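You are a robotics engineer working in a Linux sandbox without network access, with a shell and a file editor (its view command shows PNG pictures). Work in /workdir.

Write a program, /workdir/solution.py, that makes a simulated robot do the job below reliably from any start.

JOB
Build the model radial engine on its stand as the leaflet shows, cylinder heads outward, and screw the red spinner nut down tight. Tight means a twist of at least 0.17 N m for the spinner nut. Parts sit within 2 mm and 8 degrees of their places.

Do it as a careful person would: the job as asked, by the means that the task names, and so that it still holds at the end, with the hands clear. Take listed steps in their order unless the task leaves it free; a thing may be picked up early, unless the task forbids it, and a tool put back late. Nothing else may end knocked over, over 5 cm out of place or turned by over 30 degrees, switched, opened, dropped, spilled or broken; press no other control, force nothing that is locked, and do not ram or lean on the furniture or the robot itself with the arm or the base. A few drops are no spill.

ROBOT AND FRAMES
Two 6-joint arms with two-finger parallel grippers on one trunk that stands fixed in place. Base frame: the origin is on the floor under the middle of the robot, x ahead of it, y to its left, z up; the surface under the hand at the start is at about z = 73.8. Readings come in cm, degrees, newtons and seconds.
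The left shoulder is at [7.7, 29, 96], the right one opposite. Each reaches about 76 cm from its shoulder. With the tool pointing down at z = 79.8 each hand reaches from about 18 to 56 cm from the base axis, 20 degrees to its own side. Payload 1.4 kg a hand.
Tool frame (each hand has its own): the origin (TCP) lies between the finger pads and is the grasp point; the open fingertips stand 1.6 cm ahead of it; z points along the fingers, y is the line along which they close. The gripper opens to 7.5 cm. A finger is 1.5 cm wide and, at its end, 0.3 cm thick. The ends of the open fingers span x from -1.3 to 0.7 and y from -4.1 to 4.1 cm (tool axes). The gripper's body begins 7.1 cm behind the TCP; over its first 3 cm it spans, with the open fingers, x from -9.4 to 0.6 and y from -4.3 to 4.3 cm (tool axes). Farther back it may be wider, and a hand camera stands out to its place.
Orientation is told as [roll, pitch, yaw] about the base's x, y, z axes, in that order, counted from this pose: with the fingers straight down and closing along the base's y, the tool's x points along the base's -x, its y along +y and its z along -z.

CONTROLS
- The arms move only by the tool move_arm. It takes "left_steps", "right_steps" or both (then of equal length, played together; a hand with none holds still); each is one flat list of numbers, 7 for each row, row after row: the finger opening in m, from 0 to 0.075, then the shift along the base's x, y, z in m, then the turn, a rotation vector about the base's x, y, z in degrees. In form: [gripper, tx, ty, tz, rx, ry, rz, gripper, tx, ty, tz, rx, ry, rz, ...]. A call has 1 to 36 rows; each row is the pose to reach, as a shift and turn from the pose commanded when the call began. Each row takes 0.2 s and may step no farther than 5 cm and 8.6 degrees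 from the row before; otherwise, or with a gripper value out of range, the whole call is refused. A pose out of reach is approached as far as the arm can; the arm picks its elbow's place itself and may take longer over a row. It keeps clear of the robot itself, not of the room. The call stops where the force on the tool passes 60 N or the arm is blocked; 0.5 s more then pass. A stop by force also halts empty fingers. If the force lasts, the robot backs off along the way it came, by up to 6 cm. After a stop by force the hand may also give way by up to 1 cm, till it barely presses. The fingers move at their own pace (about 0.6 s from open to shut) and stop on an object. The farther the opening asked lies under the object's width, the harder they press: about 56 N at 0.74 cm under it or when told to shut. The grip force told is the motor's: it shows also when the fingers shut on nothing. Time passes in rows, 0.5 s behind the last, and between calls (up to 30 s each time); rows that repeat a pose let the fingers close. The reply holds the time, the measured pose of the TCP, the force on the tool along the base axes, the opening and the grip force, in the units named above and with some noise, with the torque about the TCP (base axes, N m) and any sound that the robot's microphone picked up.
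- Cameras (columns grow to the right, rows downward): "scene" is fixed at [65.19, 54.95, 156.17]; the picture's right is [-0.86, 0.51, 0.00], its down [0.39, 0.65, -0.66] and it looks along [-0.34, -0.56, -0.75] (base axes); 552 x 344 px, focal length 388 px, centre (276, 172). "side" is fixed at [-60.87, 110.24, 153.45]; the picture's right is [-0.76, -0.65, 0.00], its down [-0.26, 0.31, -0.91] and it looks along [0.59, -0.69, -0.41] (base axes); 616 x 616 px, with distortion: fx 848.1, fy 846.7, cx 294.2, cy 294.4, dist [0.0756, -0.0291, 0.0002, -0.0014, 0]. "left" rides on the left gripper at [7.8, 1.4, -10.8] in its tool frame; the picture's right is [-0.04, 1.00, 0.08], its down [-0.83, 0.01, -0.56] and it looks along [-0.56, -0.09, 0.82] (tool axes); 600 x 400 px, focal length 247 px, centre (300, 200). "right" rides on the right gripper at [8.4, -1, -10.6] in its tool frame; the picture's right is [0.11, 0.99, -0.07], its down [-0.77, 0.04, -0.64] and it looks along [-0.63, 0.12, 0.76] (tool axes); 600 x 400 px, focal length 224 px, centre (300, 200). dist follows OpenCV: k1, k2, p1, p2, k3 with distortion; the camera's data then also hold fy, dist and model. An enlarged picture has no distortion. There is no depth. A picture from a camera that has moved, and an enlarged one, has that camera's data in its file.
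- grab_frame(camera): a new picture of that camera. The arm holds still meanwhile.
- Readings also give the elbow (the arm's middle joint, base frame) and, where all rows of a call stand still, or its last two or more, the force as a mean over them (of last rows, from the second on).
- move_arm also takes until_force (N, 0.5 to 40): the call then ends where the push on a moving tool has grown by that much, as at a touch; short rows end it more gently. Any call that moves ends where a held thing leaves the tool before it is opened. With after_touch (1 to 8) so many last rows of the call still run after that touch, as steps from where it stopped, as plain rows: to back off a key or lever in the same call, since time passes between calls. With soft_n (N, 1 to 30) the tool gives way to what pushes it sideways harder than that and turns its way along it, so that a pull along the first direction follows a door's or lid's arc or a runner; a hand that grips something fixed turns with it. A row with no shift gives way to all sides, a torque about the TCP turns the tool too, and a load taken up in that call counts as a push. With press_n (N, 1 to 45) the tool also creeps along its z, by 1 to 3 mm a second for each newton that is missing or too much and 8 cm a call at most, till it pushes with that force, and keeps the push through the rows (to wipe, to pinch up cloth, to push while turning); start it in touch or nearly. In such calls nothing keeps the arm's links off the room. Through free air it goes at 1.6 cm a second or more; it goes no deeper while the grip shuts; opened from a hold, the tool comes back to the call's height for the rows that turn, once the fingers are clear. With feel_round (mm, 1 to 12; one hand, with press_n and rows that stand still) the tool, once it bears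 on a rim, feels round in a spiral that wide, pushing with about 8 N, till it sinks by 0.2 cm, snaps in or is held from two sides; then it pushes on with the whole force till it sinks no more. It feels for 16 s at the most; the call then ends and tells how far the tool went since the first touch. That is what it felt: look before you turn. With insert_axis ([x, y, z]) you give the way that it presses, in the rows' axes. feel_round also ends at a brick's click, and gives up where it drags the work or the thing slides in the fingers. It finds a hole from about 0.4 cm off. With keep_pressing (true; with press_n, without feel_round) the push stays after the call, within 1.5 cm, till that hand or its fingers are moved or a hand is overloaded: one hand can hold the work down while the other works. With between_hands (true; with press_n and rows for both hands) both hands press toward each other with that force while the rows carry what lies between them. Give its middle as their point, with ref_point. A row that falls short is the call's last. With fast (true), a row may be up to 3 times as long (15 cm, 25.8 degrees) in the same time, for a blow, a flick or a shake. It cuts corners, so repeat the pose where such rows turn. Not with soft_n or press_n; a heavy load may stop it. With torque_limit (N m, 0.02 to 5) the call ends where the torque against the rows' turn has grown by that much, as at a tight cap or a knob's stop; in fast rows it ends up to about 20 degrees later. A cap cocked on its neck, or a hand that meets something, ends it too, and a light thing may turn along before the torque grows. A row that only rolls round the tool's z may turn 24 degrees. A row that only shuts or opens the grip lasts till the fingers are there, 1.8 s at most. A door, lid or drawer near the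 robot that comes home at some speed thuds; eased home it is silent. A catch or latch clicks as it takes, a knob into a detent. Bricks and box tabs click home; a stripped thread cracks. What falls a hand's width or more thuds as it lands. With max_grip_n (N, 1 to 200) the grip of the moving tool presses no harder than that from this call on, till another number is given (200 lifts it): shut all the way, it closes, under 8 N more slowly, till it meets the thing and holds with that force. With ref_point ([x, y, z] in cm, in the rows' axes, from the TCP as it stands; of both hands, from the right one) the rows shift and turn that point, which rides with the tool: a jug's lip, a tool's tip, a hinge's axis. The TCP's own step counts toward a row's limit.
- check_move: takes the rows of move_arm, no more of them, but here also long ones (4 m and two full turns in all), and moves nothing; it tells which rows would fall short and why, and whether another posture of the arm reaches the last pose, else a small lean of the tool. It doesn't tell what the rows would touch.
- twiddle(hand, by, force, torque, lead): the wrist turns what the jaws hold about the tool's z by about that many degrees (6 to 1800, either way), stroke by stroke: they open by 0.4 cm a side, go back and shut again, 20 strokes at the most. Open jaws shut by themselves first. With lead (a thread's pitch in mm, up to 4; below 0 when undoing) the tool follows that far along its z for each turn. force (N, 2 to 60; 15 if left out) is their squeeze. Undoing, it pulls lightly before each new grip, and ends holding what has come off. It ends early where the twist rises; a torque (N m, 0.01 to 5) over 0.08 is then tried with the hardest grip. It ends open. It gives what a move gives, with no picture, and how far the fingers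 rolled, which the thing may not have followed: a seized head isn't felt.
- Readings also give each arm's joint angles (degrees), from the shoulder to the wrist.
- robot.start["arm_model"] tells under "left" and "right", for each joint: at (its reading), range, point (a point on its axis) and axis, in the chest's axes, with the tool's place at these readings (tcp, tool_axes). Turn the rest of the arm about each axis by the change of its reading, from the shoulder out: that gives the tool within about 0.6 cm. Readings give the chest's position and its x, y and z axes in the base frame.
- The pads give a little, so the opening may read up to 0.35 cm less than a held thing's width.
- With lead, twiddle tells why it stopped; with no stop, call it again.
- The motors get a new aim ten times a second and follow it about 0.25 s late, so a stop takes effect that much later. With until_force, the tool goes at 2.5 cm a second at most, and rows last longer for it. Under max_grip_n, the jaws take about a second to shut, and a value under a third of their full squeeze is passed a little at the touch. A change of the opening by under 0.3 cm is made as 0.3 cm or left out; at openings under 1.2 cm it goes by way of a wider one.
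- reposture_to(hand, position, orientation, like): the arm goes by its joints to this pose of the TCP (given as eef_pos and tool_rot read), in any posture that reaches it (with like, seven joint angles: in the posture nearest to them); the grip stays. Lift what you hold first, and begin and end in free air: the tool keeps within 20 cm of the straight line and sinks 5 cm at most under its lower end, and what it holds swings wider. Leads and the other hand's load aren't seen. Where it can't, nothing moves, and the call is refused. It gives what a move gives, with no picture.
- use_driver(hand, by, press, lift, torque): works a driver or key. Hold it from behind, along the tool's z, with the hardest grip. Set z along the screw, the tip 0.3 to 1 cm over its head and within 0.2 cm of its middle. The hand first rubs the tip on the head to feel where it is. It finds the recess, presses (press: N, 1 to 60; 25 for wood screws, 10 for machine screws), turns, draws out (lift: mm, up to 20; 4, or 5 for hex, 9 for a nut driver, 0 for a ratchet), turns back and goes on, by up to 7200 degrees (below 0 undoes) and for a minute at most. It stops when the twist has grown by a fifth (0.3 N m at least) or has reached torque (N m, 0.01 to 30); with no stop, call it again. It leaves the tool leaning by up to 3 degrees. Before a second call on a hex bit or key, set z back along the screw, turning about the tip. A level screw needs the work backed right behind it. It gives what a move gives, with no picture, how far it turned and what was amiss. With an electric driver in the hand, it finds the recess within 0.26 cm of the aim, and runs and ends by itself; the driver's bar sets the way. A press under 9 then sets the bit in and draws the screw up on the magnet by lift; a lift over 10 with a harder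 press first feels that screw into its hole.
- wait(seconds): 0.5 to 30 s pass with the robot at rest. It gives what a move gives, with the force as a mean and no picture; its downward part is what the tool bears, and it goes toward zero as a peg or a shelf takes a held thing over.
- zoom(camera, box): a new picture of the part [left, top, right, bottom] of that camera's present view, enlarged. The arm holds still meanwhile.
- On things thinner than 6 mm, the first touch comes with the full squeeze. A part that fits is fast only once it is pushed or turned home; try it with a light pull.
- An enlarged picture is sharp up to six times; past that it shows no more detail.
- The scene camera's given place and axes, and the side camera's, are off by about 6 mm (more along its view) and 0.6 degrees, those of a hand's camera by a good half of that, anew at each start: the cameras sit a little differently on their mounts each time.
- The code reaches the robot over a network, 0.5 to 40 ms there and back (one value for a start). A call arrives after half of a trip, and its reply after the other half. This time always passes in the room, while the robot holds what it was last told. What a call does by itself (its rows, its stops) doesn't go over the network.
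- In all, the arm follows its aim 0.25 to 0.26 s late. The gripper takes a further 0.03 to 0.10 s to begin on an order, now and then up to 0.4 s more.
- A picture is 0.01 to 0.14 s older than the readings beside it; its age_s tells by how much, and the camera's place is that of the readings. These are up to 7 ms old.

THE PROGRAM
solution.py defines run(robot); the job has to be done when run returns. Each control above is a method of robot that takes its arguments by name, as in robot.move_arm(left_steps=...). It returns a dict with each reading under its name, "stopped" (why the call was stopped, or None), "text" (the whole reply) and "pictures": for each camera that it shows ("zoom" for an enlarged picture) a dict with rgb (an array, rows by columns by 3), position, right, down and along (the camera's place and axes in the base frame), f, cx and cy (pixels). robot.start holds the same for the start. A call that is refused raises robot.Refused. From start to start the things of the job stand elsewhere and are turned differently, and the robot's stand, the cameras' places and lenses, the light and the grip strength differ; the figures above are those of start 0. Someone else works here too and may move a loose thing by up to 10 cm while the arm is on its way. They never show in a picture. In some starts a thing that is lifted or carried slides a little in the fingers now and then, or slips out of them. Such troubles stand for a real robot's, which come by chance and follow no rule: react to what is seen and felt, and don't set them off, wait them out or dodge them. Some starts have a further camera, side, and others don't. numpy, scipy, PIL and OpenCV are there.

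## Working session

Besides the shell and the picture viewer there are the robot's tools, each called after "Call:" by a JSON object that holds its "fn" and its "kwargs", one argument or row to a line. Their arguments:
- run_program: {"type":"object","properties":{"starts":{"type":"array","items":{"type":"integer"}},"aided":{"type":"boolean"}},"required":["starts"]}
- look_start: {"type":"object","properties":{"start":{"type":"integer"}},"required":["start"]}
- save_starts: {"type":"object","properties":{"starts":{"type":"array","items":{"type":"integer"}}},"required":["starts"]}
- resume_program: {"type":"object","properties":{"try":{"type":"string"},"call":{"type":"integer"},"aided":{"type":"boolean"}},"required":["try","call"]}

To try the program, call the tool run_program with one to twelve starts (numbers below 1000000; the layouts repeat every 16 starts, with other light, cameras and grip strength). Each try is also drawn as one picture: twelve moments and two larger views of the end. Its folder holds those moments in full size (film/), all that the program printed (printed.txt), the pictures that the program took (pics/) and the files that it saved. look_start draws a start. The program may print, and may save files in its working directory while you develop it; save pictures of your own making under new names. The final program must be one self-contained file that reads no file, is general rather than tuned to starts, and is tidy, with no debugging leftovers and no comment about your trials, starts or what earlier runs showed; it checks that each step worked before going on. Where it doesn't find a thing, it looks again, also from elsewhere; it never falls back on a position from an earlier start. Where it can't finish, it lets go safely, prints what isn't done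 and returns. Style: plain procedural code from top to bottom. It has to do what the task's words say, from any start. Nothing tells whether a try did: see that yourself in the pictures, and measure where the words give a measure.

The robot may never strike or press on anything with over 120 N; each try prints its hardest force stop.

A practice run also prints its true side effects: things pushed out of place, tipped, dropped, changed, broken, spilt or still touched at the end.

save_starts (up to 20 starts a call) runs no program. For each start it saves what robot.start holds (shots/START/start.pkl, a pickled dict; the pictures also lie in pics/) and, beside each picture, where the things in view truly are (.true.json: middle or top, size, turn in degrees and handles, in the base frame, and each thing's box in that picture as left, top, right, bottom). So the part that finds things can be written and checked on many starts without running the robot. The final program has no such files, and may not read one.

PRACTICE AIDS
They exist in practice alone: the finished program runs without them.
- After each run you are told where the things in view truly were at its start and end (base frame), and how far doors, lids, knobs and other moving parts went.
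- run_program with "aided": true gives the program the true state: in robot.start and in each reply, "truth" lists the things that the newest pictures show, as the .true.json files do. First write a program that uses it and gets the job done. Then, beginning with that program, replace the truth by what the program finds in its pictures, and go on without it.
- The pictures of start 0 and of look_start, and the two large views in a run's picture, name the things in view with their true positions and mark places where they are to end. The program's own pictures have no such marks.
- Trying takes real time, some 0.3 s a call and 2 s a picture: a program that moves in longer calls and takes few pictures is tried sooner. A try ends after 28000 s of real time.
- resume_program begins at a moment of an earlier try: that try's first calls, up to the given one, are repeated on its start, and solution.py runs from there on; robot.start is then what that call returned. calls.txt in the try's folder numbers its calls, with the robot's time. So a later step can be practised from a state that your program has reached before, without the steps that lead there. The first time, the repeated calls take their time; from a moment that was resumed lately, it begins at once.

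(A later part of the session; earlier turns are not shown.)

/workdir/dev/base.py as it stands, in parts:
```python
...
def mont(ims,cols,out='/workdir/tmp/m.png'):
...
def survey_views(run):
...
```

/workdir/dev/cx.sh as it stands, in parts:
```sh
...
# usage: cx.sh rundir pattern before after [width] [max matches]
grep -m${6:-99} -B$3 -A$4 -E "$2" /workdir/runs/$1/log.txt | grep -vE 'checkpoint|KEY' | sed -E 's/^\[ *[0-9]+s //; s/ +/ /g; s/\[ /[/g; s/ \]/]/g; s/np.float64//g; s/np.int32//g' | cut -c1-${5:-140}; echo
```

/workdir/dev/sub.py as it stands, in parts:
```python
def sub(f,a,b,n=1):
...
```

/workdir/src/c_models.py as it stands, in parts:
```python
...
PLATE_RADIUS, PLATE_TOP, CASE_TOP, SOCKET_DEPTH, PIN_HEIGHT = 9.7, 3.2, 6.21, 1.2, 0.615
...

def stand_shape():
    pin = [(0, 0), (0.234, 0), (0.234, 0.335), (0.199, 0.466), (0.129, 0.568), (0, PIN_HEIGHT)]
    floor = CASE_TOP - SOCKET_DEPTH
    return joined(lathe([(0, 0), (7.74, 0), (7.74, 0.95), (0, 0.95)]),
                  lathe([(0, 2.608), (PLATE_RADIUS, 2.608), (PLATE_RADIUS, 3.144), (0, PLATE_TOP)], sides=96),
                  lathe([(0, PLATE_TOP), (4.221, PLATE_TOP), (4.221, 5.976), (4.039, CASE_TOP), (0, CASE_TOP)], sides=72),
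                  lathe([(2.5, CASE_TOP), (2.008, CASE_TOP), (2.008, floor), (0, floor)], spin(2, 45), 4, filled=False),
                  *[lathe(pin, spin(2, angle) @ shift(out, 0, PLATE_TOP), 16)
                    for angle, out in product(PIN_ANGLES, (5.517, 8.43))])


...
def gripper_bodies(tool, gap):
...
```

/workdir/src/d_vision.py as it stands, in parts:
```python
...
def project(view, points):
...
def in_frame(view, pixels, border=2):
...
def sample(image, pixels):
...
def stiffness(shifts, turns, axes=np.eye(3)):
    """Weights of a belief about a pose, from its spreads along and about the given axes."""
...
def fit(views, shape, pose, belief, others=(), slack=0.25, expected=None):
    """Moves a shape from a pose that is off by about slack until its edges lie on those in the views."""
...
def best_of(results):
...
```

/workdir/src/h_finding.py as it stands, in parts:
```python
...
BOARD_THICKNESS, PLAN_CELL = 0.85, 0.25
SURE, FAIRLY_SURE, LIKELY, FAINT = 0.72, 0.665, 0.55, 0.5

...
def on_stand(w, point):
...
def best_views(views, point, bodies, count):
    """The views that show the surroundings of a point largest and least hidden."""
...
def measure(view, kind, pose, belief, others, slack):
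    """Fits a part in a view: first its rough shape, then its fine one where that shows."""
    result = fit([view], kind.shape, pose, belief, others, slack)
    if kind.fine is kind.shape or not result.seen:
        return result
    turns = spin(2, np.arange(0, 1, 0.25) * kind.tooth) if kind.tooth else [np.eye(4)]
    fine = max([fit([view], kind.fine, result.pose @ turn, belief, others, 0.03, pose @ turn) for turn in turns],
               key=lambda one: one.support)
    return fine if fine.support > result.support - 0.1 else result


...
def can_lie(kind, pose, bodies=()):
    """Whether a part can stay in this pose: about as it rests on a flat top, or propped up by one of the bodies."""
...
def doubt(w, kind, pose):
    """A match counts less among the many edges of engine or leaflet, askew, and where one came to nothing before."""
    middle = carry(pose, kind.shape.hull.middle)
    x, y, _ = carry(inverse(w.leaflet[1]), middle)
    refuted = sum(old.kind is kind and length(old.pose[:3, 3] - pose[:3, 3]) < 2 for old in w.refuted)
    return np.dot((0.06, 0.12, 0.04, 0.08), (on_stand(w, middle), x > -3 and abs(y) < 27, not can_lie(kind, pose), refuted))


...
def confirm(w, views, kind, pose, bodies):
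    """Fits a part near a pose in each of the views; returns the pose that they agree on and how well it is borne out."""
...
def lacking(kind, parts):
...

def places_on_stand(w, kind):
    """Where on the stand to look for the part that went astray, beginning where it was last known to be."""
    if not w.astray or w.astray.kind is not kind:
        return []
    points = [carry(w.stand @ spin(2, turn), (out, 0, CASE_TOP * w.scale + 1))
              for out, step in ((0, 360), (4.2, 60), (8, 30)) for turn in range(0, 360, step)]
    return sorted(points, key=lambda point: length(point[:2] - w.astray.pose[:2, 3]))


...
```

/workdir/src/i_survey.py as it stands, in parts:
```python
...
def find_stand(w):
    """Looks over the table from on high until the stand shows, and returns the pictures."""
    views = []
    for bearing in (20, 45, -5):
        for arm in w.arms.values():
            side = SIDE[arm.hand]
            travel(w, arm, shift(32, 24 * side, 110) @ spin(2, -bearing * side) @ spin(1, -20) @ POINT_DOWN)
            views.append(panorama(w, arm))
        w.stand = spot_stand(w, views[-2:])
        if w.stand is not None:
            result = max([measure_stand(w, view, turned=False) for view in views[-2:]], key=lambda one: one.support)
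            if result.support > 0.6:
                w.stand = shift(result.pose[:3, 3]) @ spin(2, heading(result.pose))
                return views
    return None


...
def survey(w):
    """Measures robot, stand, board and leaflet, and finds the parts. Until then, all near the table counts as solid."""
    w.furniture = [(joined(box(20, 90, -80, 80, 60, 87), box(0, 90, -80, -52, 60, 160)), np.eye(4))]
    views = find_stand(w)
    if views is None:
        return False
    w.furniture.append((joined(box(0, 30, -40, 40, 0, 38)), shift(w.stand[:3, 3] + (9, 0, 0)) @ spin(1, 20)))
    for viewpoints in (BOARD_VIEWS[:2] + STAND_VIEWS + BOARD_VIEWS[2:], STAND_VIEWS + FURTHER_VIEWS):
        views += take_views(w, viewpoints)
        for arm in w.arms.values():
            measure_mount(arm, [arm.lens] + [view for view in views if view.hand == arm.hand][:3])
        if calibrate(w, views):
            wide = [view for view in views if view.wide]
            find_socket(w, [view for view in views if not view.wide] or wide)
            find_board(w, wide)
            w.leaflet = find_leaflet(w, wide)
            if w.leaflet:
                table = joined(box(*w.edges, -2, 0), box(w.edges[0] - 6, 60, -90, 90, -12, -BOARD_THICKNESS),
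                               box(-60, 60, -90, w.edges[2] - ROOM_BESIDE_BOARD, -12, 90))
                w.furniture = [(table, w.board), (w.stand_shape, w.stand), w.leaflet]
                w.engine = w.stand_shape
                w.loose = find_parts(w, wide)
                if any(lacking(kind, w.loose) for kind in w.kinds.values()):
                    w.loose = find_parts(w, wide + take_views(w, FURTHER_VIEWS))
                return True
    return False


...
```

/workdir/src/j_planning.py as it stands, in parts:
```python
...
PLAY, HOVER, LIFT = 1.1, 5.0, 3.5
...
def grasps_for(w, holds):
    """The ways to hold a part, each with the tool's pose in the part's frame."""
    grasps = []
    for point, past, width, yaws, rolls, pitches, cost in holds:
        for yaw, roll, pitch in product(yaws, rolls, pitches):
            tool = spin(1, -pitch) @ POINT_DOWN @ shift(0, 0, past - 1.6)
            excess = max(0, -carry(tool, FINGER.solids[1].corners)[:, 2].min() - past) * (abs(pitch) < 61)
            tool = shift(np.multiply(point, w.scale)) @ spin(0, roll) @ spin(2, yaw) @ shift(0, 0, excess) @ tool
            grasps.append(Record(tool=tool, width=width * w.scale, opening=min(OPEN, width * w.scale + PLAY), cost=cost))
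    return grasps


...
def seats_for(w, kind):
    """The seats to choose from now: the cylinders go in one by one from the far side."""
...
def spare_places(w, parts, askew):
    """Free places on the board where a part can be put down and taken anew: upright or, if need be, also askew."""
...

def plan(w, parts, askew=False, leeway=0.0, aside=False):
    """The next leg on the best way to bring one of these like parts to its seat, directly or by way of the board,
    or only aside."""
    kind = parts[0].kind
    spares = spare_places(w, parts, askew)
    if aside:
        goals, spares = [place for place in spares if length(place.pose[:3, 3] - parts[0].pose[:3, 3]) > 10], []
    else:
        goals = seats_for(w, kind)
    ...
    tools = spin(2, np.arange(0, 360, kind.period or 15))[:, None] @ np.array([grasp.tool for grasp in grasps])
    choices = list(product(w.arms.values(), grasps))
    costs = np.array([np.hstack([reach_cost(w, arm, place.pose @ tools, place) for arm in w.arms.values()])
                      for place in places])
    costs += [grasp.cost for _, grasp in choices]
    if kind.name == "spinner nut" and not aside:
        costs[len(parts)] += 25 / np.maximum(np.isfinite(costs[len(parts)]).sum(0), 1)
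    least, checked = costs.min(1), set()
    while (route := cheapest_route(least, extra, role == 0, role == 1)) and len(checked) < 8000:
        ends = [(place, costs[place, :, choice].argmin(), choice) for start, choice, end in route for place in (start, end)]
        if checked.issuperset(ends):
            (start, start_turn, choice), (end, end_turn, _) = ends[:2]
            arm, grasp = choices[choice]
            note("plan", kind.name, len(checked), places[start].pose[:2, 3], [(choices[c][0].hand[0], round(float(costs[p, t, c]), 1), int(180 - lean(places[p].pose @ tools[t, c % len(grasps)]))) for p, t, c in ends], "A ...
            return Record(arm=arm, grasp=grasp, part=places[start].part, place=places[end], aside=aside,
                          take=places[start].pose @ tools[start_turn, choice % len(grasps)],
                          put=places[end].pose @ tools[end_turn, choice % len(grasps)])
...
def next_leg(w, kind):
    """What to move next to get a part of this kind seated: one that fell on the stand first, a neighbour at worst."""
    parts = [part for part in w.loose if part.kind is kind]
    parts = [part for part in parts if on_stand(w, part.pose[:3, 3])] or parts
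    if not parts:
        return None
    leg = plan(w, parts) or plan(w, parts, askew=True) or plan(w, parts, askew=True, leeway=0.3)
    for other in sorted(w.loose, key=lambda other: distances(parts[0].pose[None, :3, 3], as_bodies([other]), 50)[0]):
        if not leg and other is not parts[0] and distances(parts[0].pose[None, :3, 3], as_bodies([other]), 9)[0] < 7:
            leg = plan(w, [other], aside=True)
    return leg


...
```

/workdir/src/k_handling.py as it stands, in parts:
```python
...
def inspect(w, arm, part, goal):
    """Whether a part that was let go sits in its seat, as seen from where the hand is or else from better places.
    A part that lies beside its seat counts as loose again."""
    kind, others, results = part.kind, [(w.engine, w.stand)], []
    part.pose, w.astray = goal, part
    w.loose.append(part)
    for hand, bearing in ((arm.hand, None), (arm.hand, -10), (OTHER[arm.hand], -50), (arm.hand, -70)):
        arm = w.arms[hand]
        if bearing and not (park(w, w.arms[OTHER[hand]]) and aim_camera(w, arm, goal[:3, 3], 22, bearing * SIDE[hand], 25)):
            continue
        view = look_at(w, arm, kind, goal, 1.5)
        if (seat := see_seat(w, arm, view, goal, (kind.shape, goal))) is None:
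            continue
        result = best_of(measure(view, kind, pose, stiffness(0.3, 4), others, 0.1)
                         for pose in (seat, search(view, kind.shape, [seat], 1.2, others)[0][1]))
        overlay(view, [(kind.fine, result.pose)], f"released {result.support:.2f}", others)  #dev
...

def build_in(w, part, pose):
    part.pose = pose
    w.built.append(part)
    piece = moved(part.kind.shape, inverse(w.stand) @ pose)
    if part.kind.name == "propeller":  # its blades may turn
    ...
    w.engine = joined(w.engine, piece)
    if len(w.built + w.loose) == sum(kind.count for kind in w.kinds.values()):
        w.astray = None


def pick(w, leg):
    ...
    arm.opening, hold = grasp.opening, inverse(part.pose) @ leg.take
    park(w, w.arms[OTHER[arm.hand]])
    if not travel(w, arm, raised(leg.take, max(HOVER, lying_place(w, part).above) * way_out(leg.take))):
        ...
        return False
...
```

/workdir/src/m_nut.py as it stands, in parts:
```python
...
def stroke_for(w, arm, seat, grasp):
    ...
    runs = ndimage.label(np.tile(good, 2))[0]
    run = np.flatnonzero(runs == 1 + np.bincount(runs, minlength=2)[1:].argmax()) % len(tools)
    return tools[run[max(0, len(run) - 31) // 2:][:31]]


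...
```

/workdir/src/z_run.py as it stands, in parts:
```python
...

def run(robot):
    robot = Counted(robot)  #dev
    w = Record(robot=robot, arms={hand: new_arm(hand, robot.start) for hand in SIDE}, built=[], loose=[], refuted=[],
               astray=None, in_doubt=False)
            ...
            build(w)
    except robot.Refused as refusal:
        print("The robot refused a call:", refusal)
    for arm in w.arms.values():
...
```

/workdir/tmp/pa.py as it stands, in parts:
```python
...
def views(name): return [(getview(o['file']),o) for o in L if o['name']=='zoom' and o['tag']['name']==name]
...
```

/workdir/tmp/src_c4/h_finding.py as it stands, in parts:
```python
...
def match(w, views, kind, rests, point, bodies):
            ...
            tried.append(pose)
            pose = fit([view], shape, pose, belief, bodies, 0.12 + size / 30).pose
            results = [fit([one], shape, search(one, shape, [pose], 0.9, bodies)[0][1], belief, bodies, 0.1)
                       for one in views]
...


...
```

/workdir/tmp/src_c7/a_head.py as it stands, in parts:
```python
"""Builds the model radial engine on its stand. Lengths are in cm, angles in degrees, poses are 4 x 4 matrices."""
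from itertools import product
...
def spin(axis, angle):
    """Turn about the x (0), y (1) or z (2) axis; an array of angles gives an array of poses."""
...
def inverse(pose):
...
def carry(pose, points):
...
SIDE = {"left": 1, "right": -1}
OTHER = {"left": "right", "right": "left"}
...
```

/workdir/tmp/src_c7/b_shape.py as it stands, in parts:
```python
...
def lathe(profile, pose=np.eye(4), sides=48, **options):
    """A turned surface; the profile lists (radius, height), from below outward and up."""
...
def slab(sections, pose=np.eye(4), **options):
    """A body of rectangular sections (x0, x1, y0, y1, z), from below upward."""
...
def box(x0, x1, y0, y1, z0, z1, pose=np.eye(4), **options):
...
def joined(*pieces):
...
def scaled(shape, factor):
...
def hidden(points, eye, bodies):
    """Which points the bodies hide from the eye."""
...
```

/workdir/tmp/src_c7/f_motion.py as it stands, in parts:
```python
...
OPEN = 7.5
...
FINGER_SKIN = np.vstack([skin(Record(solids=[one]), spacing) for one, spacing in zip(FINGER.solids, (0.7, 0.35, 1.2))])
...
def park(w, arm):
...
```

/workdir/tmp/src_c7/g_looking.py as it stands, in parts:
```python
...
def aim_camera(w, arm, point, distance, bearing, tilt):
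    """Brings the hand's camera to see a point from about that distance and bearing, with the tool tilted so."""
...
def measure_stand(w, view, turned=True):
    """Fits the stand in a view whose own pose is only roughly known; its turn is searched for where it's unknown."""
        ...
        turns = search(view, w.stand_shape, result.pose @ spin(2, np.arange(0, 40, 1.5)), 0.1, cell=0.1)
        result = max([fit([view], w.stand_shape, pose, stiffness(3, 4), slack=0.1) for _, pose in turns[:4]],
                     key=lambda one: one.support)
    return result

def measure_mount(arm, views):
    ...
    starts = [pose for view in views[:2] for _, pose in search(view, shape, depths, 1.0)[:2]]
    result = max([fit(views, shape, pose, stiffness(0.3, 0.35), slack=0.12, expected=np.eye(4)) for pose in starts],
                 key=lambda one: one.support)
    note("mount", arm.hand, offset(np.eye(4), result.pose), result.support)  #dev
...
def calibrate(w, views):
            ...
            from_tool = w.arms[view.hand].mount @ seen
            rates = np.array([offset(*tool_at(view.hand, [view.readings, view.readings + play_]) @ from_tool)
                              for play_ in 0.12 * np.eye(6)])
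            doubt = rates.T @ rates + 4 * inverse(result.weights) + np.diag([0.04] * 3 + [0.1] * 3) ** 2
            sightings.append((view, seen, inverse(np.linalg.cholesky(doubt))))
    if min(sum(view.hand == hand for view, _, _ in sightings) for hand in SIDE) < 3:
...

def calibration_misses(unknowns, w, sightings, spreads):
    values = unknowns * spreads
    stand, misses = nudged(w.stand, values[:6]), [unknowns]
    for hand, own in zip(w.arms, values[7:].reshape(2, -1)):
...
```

```bash
cd /workdir && cat dev/build.py; grep -nE '^.{121,}$' src/*.py | grep -v '#dev$' | cut -c1-175; cat > dev/lint.py <<'E'
import ast,builtins,re,sys,symtable
src=open('/workdir/solution.py').read(); tree=ast.parse(src)
top=symtable.symtable(src,'s','exec'); G={s.get_name() for s in top.get_symbols() if s.is_assigned() or s.is_imported()}
used={n.id for n in ast.walk(tree) if isinstance(n,ast.Name) and isinstance(n.ctx,ast.Load)}
print('unused globals',G-used)
def walk(t):
    for s in t.get_symbols():
        if s.is_global() and s.get_name() not in G and not hasattr(builtins,s.get_name()): print('UNDEFINED',s.get_name(),t.get_name())
    for c in t.get_children(): walk(c)
walk(top)
F={f.name:f for f in tree.body if isinstance(f,ast.FunctionDef)}
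for f in F.values():
    L={n.id for n in ast.walk(f) if isinstance(n,ast.Name) and isinstance(n.ctx,ast.Load)}
    S={n.id for n in ast.walk(f) if isinstance(n,ast.Name) and isinstance(n.ctx,ast.Store)}|{a.arg for a in f.args.args}
    if S-L-{'_'}: print('unused',f.name,S-L-{'_'})
    if S&set(F): print('shadows',f.name,S&set(F))
for n in ast.walk(tree):
    if isinstance(n,ast.Call) and isinstance(n.func,ast.Name) and n.func.id in F and not any(isinstance(a,ast.Starred) for a in n.args):
        a=F[n.func.id].args; k=len(n.args)+sum(x.arg in [y.arg for y in a.args] for x in n.keywords)
        if k<len(a.args)-len(a.defaults) or (len(n.args)>len(a.args) and not a.vararg): print('ARGS',n.func.id,n.lineno)
print('no doc',[f.name for f in F.values() if not ast.get_docstring(f) and f.end_lineno-f.lineno>6])
print('long',[i+1 for i,l in enumerate(src.splitlines()) if len(l)>120], 'lines',len(src.splitlines()))
E
python3 dev/build.py final; python3 dev/lint.py
```

```text
#!/usr/bin/env python3
# usage: build.py [final | probe_file]
import glob,sys,re
arg=sys.argv[1] if len(sys.argv)>1 else ''
s=''.join(open(f).read() for f in sorted(glob.glob('/workdir/src/[a-z]_*.py')))
if arg=='final': s=''.join(l for l in s.splitlines(True) if not l.rstrip().endswith('#dev'))
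else: s+=open('/workdir/dev/hooks.py').read()+(open(arg).read() if arg else '')
compile(s,'solution.py','exec'); open('/workdir/solution.py','w').write(s); print(len(s.splitlines()),'lines')
src/b_shape.py:70:    edges = np.c_[carry(pose, shape.edges[:, :3]), (shape.edges[:, 3:12].reshape(-1, 3) @ pose[:3, :3].T).reshape(-1, 9),
src/c_models.py:15:                  lathe([(0, PLATE_TOP), (4.221, PLATE_TOP), (4.221, 5.976), (4.039, CASE_TOP), (0, CASE_TOP)], sides=72),
src/c_models.py:130:TRUNK = joined(slab([(-10, front, -44.5, 44.5, z) for front, z in ((15, 77.6), (16.5, 79.2), (16.5, 86.8), (15, 88.4))]),
src/f_motion.py:68:        position, orientation, joints = [w.reply[arm.hand + name] for name in ("_eef_pos", "_tool_rot", "_joint angles")]
src/f_motion.py:153:    poses = [raised(ends, back * inward + (0, 0, rise)) for rise, back in product((2, 4, 7, 11, 16, 22), (0, 4, 10, -5))]
src/h_finding.py:58:    shapes = [scaled(joined(box(0, 0.2, -21.3, 21.3, 0.4, 30.7, spin(1, 30))), size) for size in np.arange(0.94, 1.07, 0.02)]
src/h_finding.py:178:        tilts = [spin(0, roll) @ spin(2, turn) for roll, turn in product(range(0, 181, 12), range(0, kind.period or 1, 30))]
src/h_finding.py:194:    return np.dot((0.06, 0.12, 0.04, 0.08), (on_stand(w, middle), x > -3 and abs(y) < 27, not can_lie(kind, pose), refuted))
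src/h_finding.py:222:            pose, support = confirm(w, views, kind, fit([view], shape, pose, belief, bodies, 0.12 + size / 30).pose, bodies)
src/h_finding.py:230:    """Fits a part near a pose in each of the views; returns the pose that they agree on and how well it is borne out."""
src/i_survey.py:80:    views, belief, results = best_views(views, carry(w.stand, (0, 0, CASE_TOP)), [], 3), stiffness((1, 1, 0.3), (1, 1, 5)), []
src/i_survey.py:105:        if not any(lacking(kind, w.built + [part for part in w.loose if part.score > FAIRLY_SURE]) for kind in w.kinds.values()):
src/j_planning.py:38:            grasps.append(Record(tool=tool, width=width * w.scale, opening=min(OPEN, width * w.scale + PLAY), cost=cost))
src/j_planning.py:162:    role, extra = np.repeat((0, 1, 2), (len(parts), len(goals), len(spares))), np.array([place.cost for place in places])
src/j_planning.py:173:        ends = [(place, costs[place, :, choice].argmin(), choice) for start, choice, end in route for place in (start, end)]
src/j_planning.py:211:    for places in ([leg.place], seats_for(w, kind), spare_places(w, [leg.part], False), spare_places(w, [leg.part], True)):
src/k_handling.py:91:        if bearing and not (park(w, w.arms[OTHER[hand]]) and aim_camera(w, arm, goal[:3, 3], 22, bearing * SIDE[hand], 25)):
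src/l_ring.py:37:    """Opens the fingers beside the ring, a little wider each time, until the back of one has pushed it to the middle."""
src/l_ring.py:43:        fingers = np.vstack([carry(inverse(seat) @ pose, FINGER_SKIN) for _, pose in gripper_bodies(arm.tool, arm.gap)[1:]])
2031 lines
unused globals set()
shadows calibrate {'doubt'}
shadows find_board {'plan'}
shadows standing_out {'plan'}
shadows likely_places {'plan'}
shadows find_parts {'plan'}
shadows stroke_for {'run'}
no doc ['stand_shape', 'calibration_misses', 'build_in', 'run']
long [204, 269, 384, 651, 735, 967, 1086, 1102, 1130, 1138, 1295, 1318, 1357, 1481, 1492, 1529, 1625, 1857, 1863] lines 2031
```

```bash
cd /workdir && cat > tmp/e.py <<'E'
exec(open('dev/sub.py').read())
sub('b','''    edges = np.c_[carry(pose, shape.edges[:, :3]), (shape.edges[:, 3:12].reshape(-1, 3) @ pose[:3, :3].T).reshape(-1, 9),
                  shape.edges[:, 12]]
''','''    directions = shape.edges[:, 3:12].reshape(-1, 3) @ pose[:3, :3].T
    edges = np.c_[carry(pose, shape.edges[:, :3]), directions.reshape(-1, 9), shape.edges[:, 12]]
''')
sub('c','''    floor = CASE_TOP - SOCKET_DEPTH
''','''    case = [(0, PLATE_TOP), (4.221, PLATE_TOP), (4.221, 5.976), (4.039, CASE_TOP), (0, CASE_TOP)]
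    floor = CASE_TOP - SOCKET_DEPTH
''')
sub('c','lathe([(0, PLATE_TOP), (4.221, PLATE_TOP), (4.221, 5.976), (4.039, CASE_TOP), (0, CASE_TOP)], sides=72)','lathe(case, sides=72)')
sub('c','''def stand_shape():
''','''def stand_shape():
    """Foot, plate, crankcase with its square socket, and two pins for each cylinder."""
''')
sub('c','''TRUNK = joined(slab([(-10, front, -44.5, 44.5, z) for front, z in (''','''TRUNK = joined(slab([(-10, x, -44.5, 44.5, z) for x, z in (''')
sub('f','''        position, orientation, joints = [w.reply[arm.hand + name] for name in (''','''        position, orientation, joints = [w.reply[arm.hand + key] for key in (''')
sub('f','''(0, 0, rise)) for rise, back in product(''','''(0, 0, up)) for up, back in product(''')
sub('g','''            doubt = rates.T''','''            variance = rates.T''')
sub('g','cholesky(doubt)','cholesky(variance)')
sub('g','view.readings + play_]) @ from_tool)\n                              for play_ in','view.readings + change]) @ from_tool)\n                              for change in')
sub('g','''        result = max([fit([view], w.stand_shape, pose, stiffness(3, 4), slack=0.1) for _, pose in turns[:4]],
                     key=lambda one: one.support)''','''        result = best_of(fit([view], w.stand_shape, pose, stiffness(3, 4), slack=0.1) for _, pose in turns[:4])''')
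sub('g','''    result = max([fit(views, shape, pose, stiffness(0.3, 0.35), slack=0.12, expected=np.eye(4)) for pose in starts],
                 key=lambda one: one.support)''','''    result = best_of(fit(views, shape, pose, stiffness(0.3, 0.35), slack=0.12, expected=np.eye(4)) for pose in starts)''')
sub('g','''def calibration_misses(unknowns, w, sightings, spreads):
''','''def calibration_misses(unknowns, w, sightings, spreads):
    """The unknowns: the stand's step, the kit's size, and for each arm its joints' errors and its camera's turn."""
''')
sub('d','''    fine = max([fit([view], kind.fine, result.pose @ turn, belief, others, 0.03, pose @ turn) for turn in turns],
               key=lambda one: one.support)''','') if 0 else None
sub('h','''    fine = max([fit([view], kind.fine, result.pose @ turn, belief, others, 0.03, pose @ turn) for turn in turns],
               key=lambda one: one.support)''','''    fine = best_of(fit([view], kind.fine, result.pose @ turn, belief, others, 0.03, pose @ turn) for turn in turns)''')
sub('h','''    shapes = [scaled(joined(box(0, 0.2, -21.3, 21.3, 0.4, 30.7, spin(1, 30))), size) for size in np.arange(0.94, 1.07, 0.02)]''',
'''    sheet = box(0, 0.2, -21.3, 21.3, 0.4, 30.7, spin(1, 30))
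    shapes = [scaled(sheet, size) for size in np.arange(0.94, 1.07, 0.02)]''')
sub('h','''        tilts = [spin(0, roll) @ spin(2, turn) for roll, turn in product(range(0, 181, 12), range(0, kind.period or 1, 30))]''',
'''        tilts = [spin(0, roll) @ spin(2, turn) for roll in range(0, 181, 12) for turn in range(0, kind.period or 1, 30)]''')
sub('h','''    return np.dot((0.06, 0.12, 0.04, 0.08), (on_stand(w, middle), x > -3 and abs(y) < 27, not can_lie(kind, pose), refuted))''',
'''    return 0.06 * on_stand(w, middle) + 0.12 * (x > -3 and abs(y) < 27) + 0.04 * askew + 0.08 * refuted''')
sub('h','''    x, y, _ = carry(inverse(w.leaflet[1]), middle)
''','''    x, y, _ = carry(inverse(w.leaflet[1]), middle)
    askew = not can_lie(kind, pose)
''')
sub('h','''            pose, support = confirm(w, views, kind, fit([view], shape, pose, belief, bodies, 0.12 + size / 30).pose, bodies)''',
'''            pose = fit([view], shape, pose, belief, bodies, 0.12 + size / 30).pose
            pose, support = confirm(w, views, kind, pose, bodies)''')
sub('h','''in each of the views; returns the pose that they agree on and how well it is borne out.''','''in each view; returns the pose that they agree on and how well it is borne out.''')
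sub('h','''SURE, FAIRLY_SURE,''','''# Shares of a shape's edges that a picture has to bear out.
SURE, FAIRLY_SURE,''')
sub('i','''max([measure_stand(w, view, turned=False) for view in views[-2:]], key=lambda one: one.support)''','best_of(measure_stand(w, view, turned=False) for view in views[-2:])')
sub('i','''    views, belief, results = best_views(views, carry(w.stand, (0, 0, CASE_TOP)), [], 3), stiffness((1, 1, 0.3), (1, 1, 5)), []
    for view in views:''','''    belief, results = stiffness((1, 1, 0.3), (1, 1, 5)), []
    for view in best_views(views, carry(w.stand, (0, 0, CASE_TOP)), [], 3):''')
sub('i','''        if not any(lacking(kind, w.built + [part for part in w.loose if part.score > FAIRLY_SURE]) for kind in w.kinds.values()):
''','''        if all_there(w, [part for part in w.loose if part.score > FAIRLY_SURE]):
''')
sub('i','''                if any(lacking(kind, w.loose) for kind in w.kinds.values()):''','''                if not all_there(w, w.loose):''')
sub('h','''def places_on_stand(''','''def all_there(w, loose):
    return not any(lacking(kind, w.built + loose) for kind in w.kinds.values())


def places_on_stand(''')
sub('k','''    if len(w.built + w.loose) == sum(kind.count for kind in w.kinds.values()):''','''    if all_there(w, w.loose):''')
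sub('k','''def build_in(w, part, pose):
''','''def build_in(w, part, pose):
    """Makes a seated part a piece of the engine's shape."""
''')
sub('j','''    for point, past, width, yaws, rolls, pitches, cost in holds:
''','''    for point, past, width, yaws, rolls, pitches, cost in holds:
        width *= w.scale
''')
sub('j','width=width * w.scale, opening=min(OPEN, width * w.scale + PLAY)','width=width, opening=min(OPEN, width + PLAY)')
sub('j','''    role, extra = np.repeat((0, 1, 2), (len(parts), len(goals), len(spares))), np.array([place.cost for place in places])''',
'''    role = np.repeat(("lying", "goal", "spare"), (len(parts), len(goals), len(spares)))
    extra = np.array([place.cost for place in places])''')
sub('j','role == 0, role == 1','role == "lying", role == "goal"')
sub('j','''choice) for start, choice, end in route for place in (start, end)]''','''choice)
                for start, choice, end in route for place in (start, end)]''')
sub('j','''    for places in ([leg.place], seats_for(w, kind), spare_places(w, [leg.part], False), spare_places(w, [leg.part], True)):''',
'''    for places in ([leg.place], seats_for(w, kind), *[spare_places(w, [leg.part], askew) for askew in (False, True)]):''')
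sub('j','def plan(w,','def plan_leg(w,')
sub('j','''    leg = plan(w, parts) or plan(w, parts, askew=True) or plan(w, parts, askew=True, leeway=0.3)''','''    leg = plan_leg(w, parts) or plan_leg(w, parts, askew=True) or plan_leg(w, parts, askew=True, leeway=0.3)''')
sub('j','leg = plan(w, [other]','leg = plan_leg(w, [other]')
sub('k','''        arm = w.arms[hand]
        if bearing and not (park(w, w.arms[OTHER[hand]]) and aim_camera(w, arm, goal[:3, 3], 22, bearing * SIDE[hand], 25)):''',
'''        arm = w.arms[hand]
        if bearing and not (make_way(w, arm) and aim_camera(w, arm, goal[:3, 3], 22, bearing * SIDE[hand], 25)):''')
open('src/f_motion.py','a').write('''

def make_way(w, arm):
    """Parks the other arm."""
    return park(w, w.arms[OTHER[arm.hand]])
''')
for f in 'iklm': sub(f,'park(w, w.arms[OTHER[arm.hand]])','make_way(w, arm)')
sub('l','''Opens the fingers beside the ring, a little wider each time, until the back of one has pushed it to the middle.''','''Opens the fingers beside the ring, wider each time, until the back of one has pushed it to the middle.''')
sub('l','''        fingers = np.vstack([carry(inverse(seat) @ pose, FINGER_SKIN) for _, pose in gripper_bodies(arm.tool, arm.gap)[1:]])''',
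'''        _, *pair = gripper_bodies(inverse(seat) @ arm.tool, arm.gap)
        fingers = np.vstack([carry(pose, FINGER_SKIN) for _, pose in pair])''')
sub('a','''"""Builds the model radial engine on its stand. Lengths are in cm, angles in degrees, poses are 4 x 4 matrices."""''',
'''"""Builds the model radial engine on its stand and screws its spinner nut tight.

Everything is found by fitting the edges of known shapes to the hand cameras' pictures. The stand, seen from several
places, also gives the arms' errors and the kit's size. Each part is then looked at, gripped, measured in the fingers
against the engine, lowered into its seat and looked at again; what is moved or dropped is searched for anew.

Lengths are in cm, angles in degrees, poses are 4 x 4 matrices. The record w holds all that is known of the world.
"""''')
sub('z','''def run(robot):
''','''def run(robot):
    """Does the job, leaves the hands empty and clear, and tells what isn't done."""
''')
sub('z','''    except robot.Refused as refusal:
        print("The robot refused a call:", refusal)''','''    except (robot.Refused, ValueError, IndexError) as trouble:
        import traceback; traceback.print_exc()  #dev
        print("Can't go on:", trouble)''')
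E
python3 tmp/e.py; python3 dev/build.py final; python3 dev/lint.py; cat > tmp/lf.py <<'E'
exec(open('/workdir/dev/base.py').read())
ims=[]
for d in sorted(glob.glob('runs/027_*'))[:4]+sorted(glob.glob('runs/026_*'))[1:3]:
    w,V=survey_views(d[5:]); sh,T=w.leaflet; P=T@spin(1,30)
    Y,Z=np.meshgrid(np.linspace(22,-22,500),np.linspace(32,0,364)); pts=carry(P,np.dstack([0*Y,Y,Z]))
    def q(v):
        c=pts[::12,::12].reshape(-1,3); return np.mean(in_frame(v,project(v,c))&~hidden(c,v.pose[:3,3],v.own))
    v=max(V,key=q); ims.append(sample(np.ascontiguousarray(v.rgb[:,:,::-1]),project(v,pts)))
mont(ims,3)
E
python3 tmp/lf.py
```

```text
2057 lines
unused globals set()
shadows stroke_for {'run'}
no doc []
long [] lines 2057
```

View /workdir/tmp/m.png

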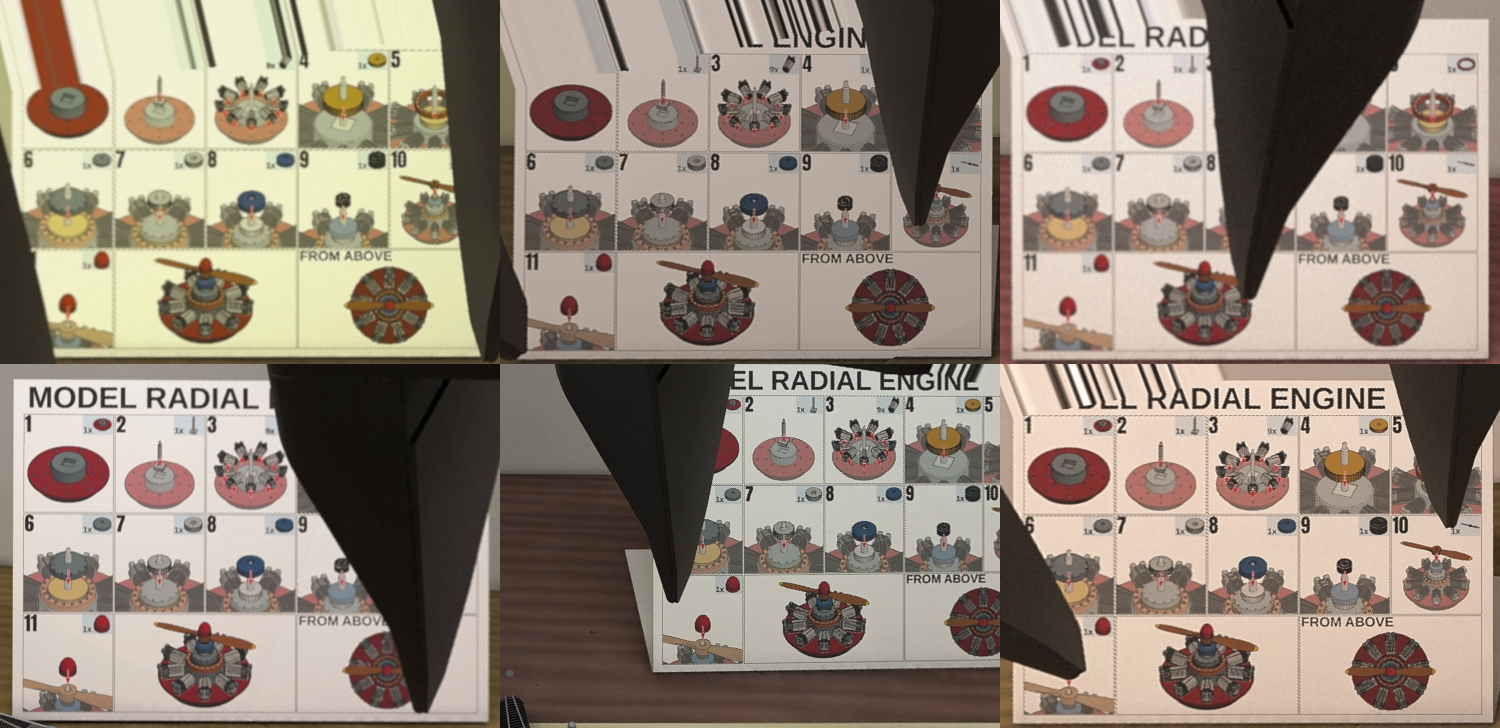

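```bash
cd /workdir && sed -i 's/    run = np.flatnonzero(runs/    longest = np.flatnonzero(runs/; s/return tools\[run\[max(0, len(run) - 31)/return tools[longest[max(0, len(longest) - 31)/' src/m_nut.py; for f in $(grep -l -E "LOST|SLID" runs/0{19,2}*/log.txt); do grep -E "plan |LOST|SLID|shut " $f | grep -B2 -E "LOST|SLID" | grep -v '^--' | sed -E 's/^\[ *[0-9]+s //; s/ +/ /g; s/\[\(.*//; s/shut .*/shut/' | tr '\n' ' ' | cut -c1-330 | sed "s|^|$(basename $(dirname $f)) |"; done
```

```text
024_start13 c330 p173] plan brass gear 3 [29.23 0.24]  c335 p174] shut c347 p180] held [0.83] 217 [-0.24 0. 0.35 0.16 -0.64 -0.07] gap 5.74 SLID 
024_start14 c475 p268] plan brass gear 2 [25.52 29.9 ]  c481 p269] shut c483 p269] LOST brass gear [25.46 29.67 80.75] 
024_start2 c72 p54] plan crankshaft 2 [57.07 21.51]  c82 p55] shut c92 p61] held [0.63] 341 [ 0.11 0.01 -0.06 -2.49 0.34 -5.51] gap 0.85 SLID c96 p63] held [0.65] 336 [-0.24 -0. 0.06 -1.02 -3.28 -2.58] gap 0.85 SLID c101 p66] held [0.68] 334 [ 0.22 0.02 -0.05 -0.34 4.68 -0.01] gap 0.85 SLID c105 p68] held [0.68] 342 [-0.23 -0. 0.06 0.35 -4
024_start3 c177 p131] plan cylinder 12 [ 45.05 -49.15]  c182 p132] shut c186 p133] LOST cylinder [ 51.02 -39.95 83.58] 
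024_start6 c174 p103] plan cylinder 13 [40.13 -9.49]  c182 p104] shut c184 p104] LOST cylinder [40.33 -9.75 80.33] c432 p230] plan cylinder 2 [40.25 -7.49]  c438 p231] shut c440 p231] LOST cylinder [39.1 -8.29 80.55] 
025_start17 c453 p230] plan steel gear 2 [ 25.05 -39.58]  c460 p231] shut c469 p235] held [0.64] 1026 [-0.05 0.01 0.01 -0.8 -4.28 -0.16] gap 3.31 SLID 
025_start23 c338 p168] plan brass gear 2 [ 35.16 -38.09]  c343 p169] shut c355 p175] held [0.74] 221 [-0.24 0.03 0.3 -0.12 -0.86 0.03] gap 5.65 SLID 
025_start32 c353 p198] plan brass gear 2 [ 50.22 -45.43]  c361 p199] shut c374 p205] held [0.87] 190 [-0.27 0.04 0.33 -0.29 -0.47 0.11] gap 5.05 SLID 
026_start52 c322 p170] plan brass gear 2 [ 45.7 -31.76]  c327 p171] shut c340 p177] held [0.83] 207 [-0.25 0.01 0.32 0.04 -0.48 -0.03] gap 5.35 SLID c345 p180] plan ignition ring 34 [ 45.2 -20.76]  c350 p181] shut c354 p182] LOST ignition ring [ 44.88 -14.3 85.91] 
026_start58 c361 p174] plan brass gear 2 [ 55.47 -32.56]  c368 p175] shut c380 p181] held [0.88] 196 [-0.25 0.02 0.33 0.02 -0.42 -0.01] gap 5.42 SLID 
027_start11 c534 p223] plan cylinder 2 [ 47.63 -14.61]  c541 p224] shut c551 p230] held [0.69] 1834 [-0.25 0.07 -0.03 -2.29 -6.47 1.14] gap 2.52 SLID c663 p261] plan cylinder 8 [41.72 -5.55]  c668 p262] shut c672 p264] held [0.76] 2236 [ 0.09 -0.07 -0.4 0.9 -1.79 0.2 ] gap 2.54 SLID 
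027_start49 c566 p312] plan steel gear 2 [ 25.03 -39.78]  c571 p313] shut c577 p315] held [0.66] 921 [-0.04 0.02 0. -1.85 -4.43 -0.31] gap 3.29 SLID 
027_start67 c398 p199] plan brass gear 2 [41.73 7.55]  c404 p200] shut c416 p206] held [0.76] 247 [-0.23 0.01 0.33 0.06 -0.3 -0.02] gap 5.65 SLID c467 p229] plan steel gear 2 [ 38.19 -39.18]  c472 p230] shut c476 p231] LOST steel gear [ 41.74 -35.81 85.08] 
027_start77 c340 p177] plan brass gear 2 [29.11 0.5 ]  c345 p178] shut c349 p180] held [0.59 0.65 0.65] 1976 [ 0.17 -0.01 -0.22 -0.04 0.35 0.01] gap 5.7 SLID 
027_start84 c283 p148] plan cylinder 40 [ 26.72 -17.62]  c289 p149] shut c293 p150] LOST cylinder [ 29.43 -15.3 81. ] c376 p199] plan brass gear 2 [ 45.76 -31.96]  c383 p200] shut c396 p206] held [0.82] 225 [-0.21 0. 0.29 0.25 -0.35 -0.11] gap 5.44 SLID 
```

```bash
cd /workdir && python3 dev/build.py final && python3 dev/lint.py; wc -l solution.py; ls src; ls dev; ls runs 2>/dev/null | tail -3
```

```text
2057 lines
unused globals {'run'}
no doc []
long [] lines 2057
2057 solution.py
a_head.py
b_shape.py
c_models.py
d_vision.py
f_motion.py
g_looking.py
h_finding.py
i_survey.py
j_planning.py
k_handling.py
l_ring.py
m_nut.py
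z_run.py
base.py
build.py
cx.sh
ev.sh
hooks.py
ld.py
lg.sh
lint.py
mo.sh
mont.py
mz.py
nut.py
stat.py
sub.py
truth.py
x0.py
x1.py
027_start70
027_start77
027_start84
```

```bash
cd /workdir && cat tmp/fp.py; cat dev/build.py; cat dev/hooks.py
```

```text
exec(open('/workdir/dev/base.py').read())
cases=[('026_start57',190,142),('026_start57',292,226),('026_start49',302,213),('026_start49',404,297),('026_start11',1146,594),('026_start11',1354,763),('024_start3',186,134)]
def note(*a): pass
for run,cp,first in cases[int(sys.argv[1])::2]:
    w=loadw(f'{run}/w{cp}'); V=panos(run,first,6)
    for p in w.refuted+[w.astray]*bool(w.astray): p.kind=w.kinds[p.kind.name]
    t=time.time(); old=list(w.loose); F=find_parts(w,V)
    print(run,cp,f'{time.time()-t:.0f}s',len(F)+len(w.built),[(p.kind.name,p.pose[:3,3].round(1).tolist(),int(lean(p.pose)),round(float(p.score),2)) for p in F if not any(p is o for o in old) and (p.score<.72 or p.kind.name!='cylinder')],flush=True)
#!/usr/bin/env python3
# usage: build.py [final | probe_file]
import glob,sys,re
arg=sys.argv[1] if len(sys.argv)>1 else ''
s=''.join(open(f).read() for f in sorted(glob.glob('/workdir/src/[a-z]_*.py')))
if arg=='final': s=''.join(l for l in s.splitlines(True) if not l.rstrip().endswith('#dev'))
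else: s+=open('/workdir/dev/hooks.py').read()+(open(arg).read() if arg else '')
compile(s,'solution.py','exec'); open('/workdir/solution.py','w').write(s); print(len(s.splitlines()),'lines')


import pickle, time, os
np.set_printoptions(precision=2, suppress=True, linewidth=200)
DEV = Record(t0=time.time(), calls=0, pics=0, wait=0.0, log=None, reply={})
def note(*a):
    if DEV.log is None: DEV.log = open("log.txt", "w", buffering=1)
    print(f"[{time.time()-DEV.t0:4.0f}s c{DEV.calls} p{DEV.pics}]", *[round(float(x), 2) if isinstance(x, (float, np.floating)) else x for x in a], file=DEV.log)
class Counted:
    def __init__(s, robot): s.r = robot; s.start = robot.start; s.Refused = robot.Refused
    def __getattr__(s, name):
        def f(**kw):
            t = time.time(); DEV.calls += 1
            r = getattr(s.r, name)(**kw); DEV.wait += time.time() - t; DEV.pics += len(r.get("pictures") or ())
            for k in r:
                if k not in s.start and "allow" not in k and k not in ("truth",) and "mean" not in k and "so far" not in k and name != "zoom": note("KEY", k, r[k])
            return r
        return f
def dump(name, thing):
    class P(pickle.Pickler):
        def reducer_override(s, o):
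            if isinstance(o, Counted): return (type(None), ())
            if isinstance(o, Record) and hasattr(o, "smoothed"): return (Record, (), {**o.__dict__, "smoothed": {}})
            return NotImplemented
    with open(name + ".pkl", "wb") as f: P(f).dump(thing)
cv2.setNumThreads(1)
def remember(view, arm):
    with open("views.pkl", "ab") as f: pickle.dump((DEV.pics, view.pose, view.f, view.centre, arm.hand, arm.tool, arm.gap, arm.readings), f)
    view.n = DEV.pics
def overlay(view, bodies, text="", others=()):
    im = (255 * (view.rgb[:, :, ::-1] / 255.) ** .75).astype("uint8").copy()
    for i, (shape, pose) in enumerate(bodies):
        P = outline(view, shape, pose, list(others) + [b for j, b in enumerate(bodies) if j != i], 4)[1]
        px = project(view, P).round().astype(int); im[px[:, 1], px[:, 0]] = [(0, 255, 0), (255, 255, 0), (255, 0, 255)][i % 3]
    cv2.putText(im, f"p{view.n} c{DEV.calls} {text}", (3, 14), 0, 0.5, (0, 255, 255), 1)
    cv2.imwrite(f"o{view.n:04d}.jpg", im, [cv2.IMWRITE_JPEG_QUALITY, 92])
def restored(robot, path):
    w = pickle.load(open(path, "rb")); w.robot = Counted(robot); DEV.calls = int(os.path.basename(path)[1:-4])
    resize_kit(w, w.scale)
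    for p in w.loose + w.built + [a.held for a in w.arms.values() if a.held]: p.kind = w.kinds[p.kind.name]
    w.furniture = [w.furniture[0], (w.stand_shape, w.stand), w.leaflet]
    w.engine = joined(w.stand_shape, *[moved(p.kind.shape, inverse(w.stand) @ p.pose) for p in w.built])
    take_in(w, robot.start); return w
def checkpoint(w):
    kinds, shape = w.kinds, w.stand_shape
    parts = w.loose + w.built
    light = Record(**{**vars(w), "kinds": None, "stand_shape": None, "reply": {k: v for k, v in w.reply.items() if k != "pictures"},
                      "loose": [Record(**{**vars(p), "kind": Record(name=p.kind.name)}) for p in w.loose], "built": [Record(**{**vars(p), "kind": Record(name=p.kind.name)}) for p in w.built],
                      "engine": None, "furniture": w.furniture[:1]})
    dump(f"w{DEV.calls}", light); pickle.dump(light.reply, open(f"w{DEV.calls}.key", "wb"))
    note("==== checkpoint", DEV.calls, "built", len(w.built))
def resumed(robot):
    import glob
    key = lambda r: list(r["left_eef_pos"]) + list(r["right_eef_pos"]) + [r["t"]]
    d = lambda f: round(length(np.subtract(key(pickle.load(open(f, "rb"))), key(robot.start))), 1)
    f = min(sorted(glob.glob("/workdir/runs/*/w[0-9]*.key")), key=d)
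    w = restored(robot.r, f[:-4] + ".pkl"); note(f, d(f)); pass
    return w
```

```bash
cd /workdir && python3 dev/build.py && (timeout 550 python3 tmp/fp.py 0 > tmp/fp0.txt 2>&1 & timeout 550 python3 tmp/fp.py 1 > tmp/fp1.txt 2>&1; wait); cat tmp/fp0.txt tmp/fp1.txt
```

```text
2168 lines
026_start57 190 11s 18 [('crankshaft', [60.2, 12.2, 75.3], 96, 0.71)]
026_start49 302 109s 18 [('crankshaft', [53.7, 15.6, 76.5], 97, 0.57)]
026_start11 1146 1s 18 [('spinner nut', [56.0, 2.7, 87.7], 0, 0.75)]
024_start3 186 27s 18 [('cylinder', [50.7, -41.5, 76.2], 75, 0.7)]
026_start57 292 10s 18 [('crankshaft', [59.9, 12.2, 75.3], 96, 0.68)]
026_start49 404 114s 18 [('steel gear', [24.9, -39.8, 74.8], 0, 0.71), ('crankshaft', [47.0, 5.7, 76.2], 69, 0.74)]
026_start11 1354 1s 18 [('spinner nut', [56.0, 2.7, 87.7], 0, 0.75)]
```

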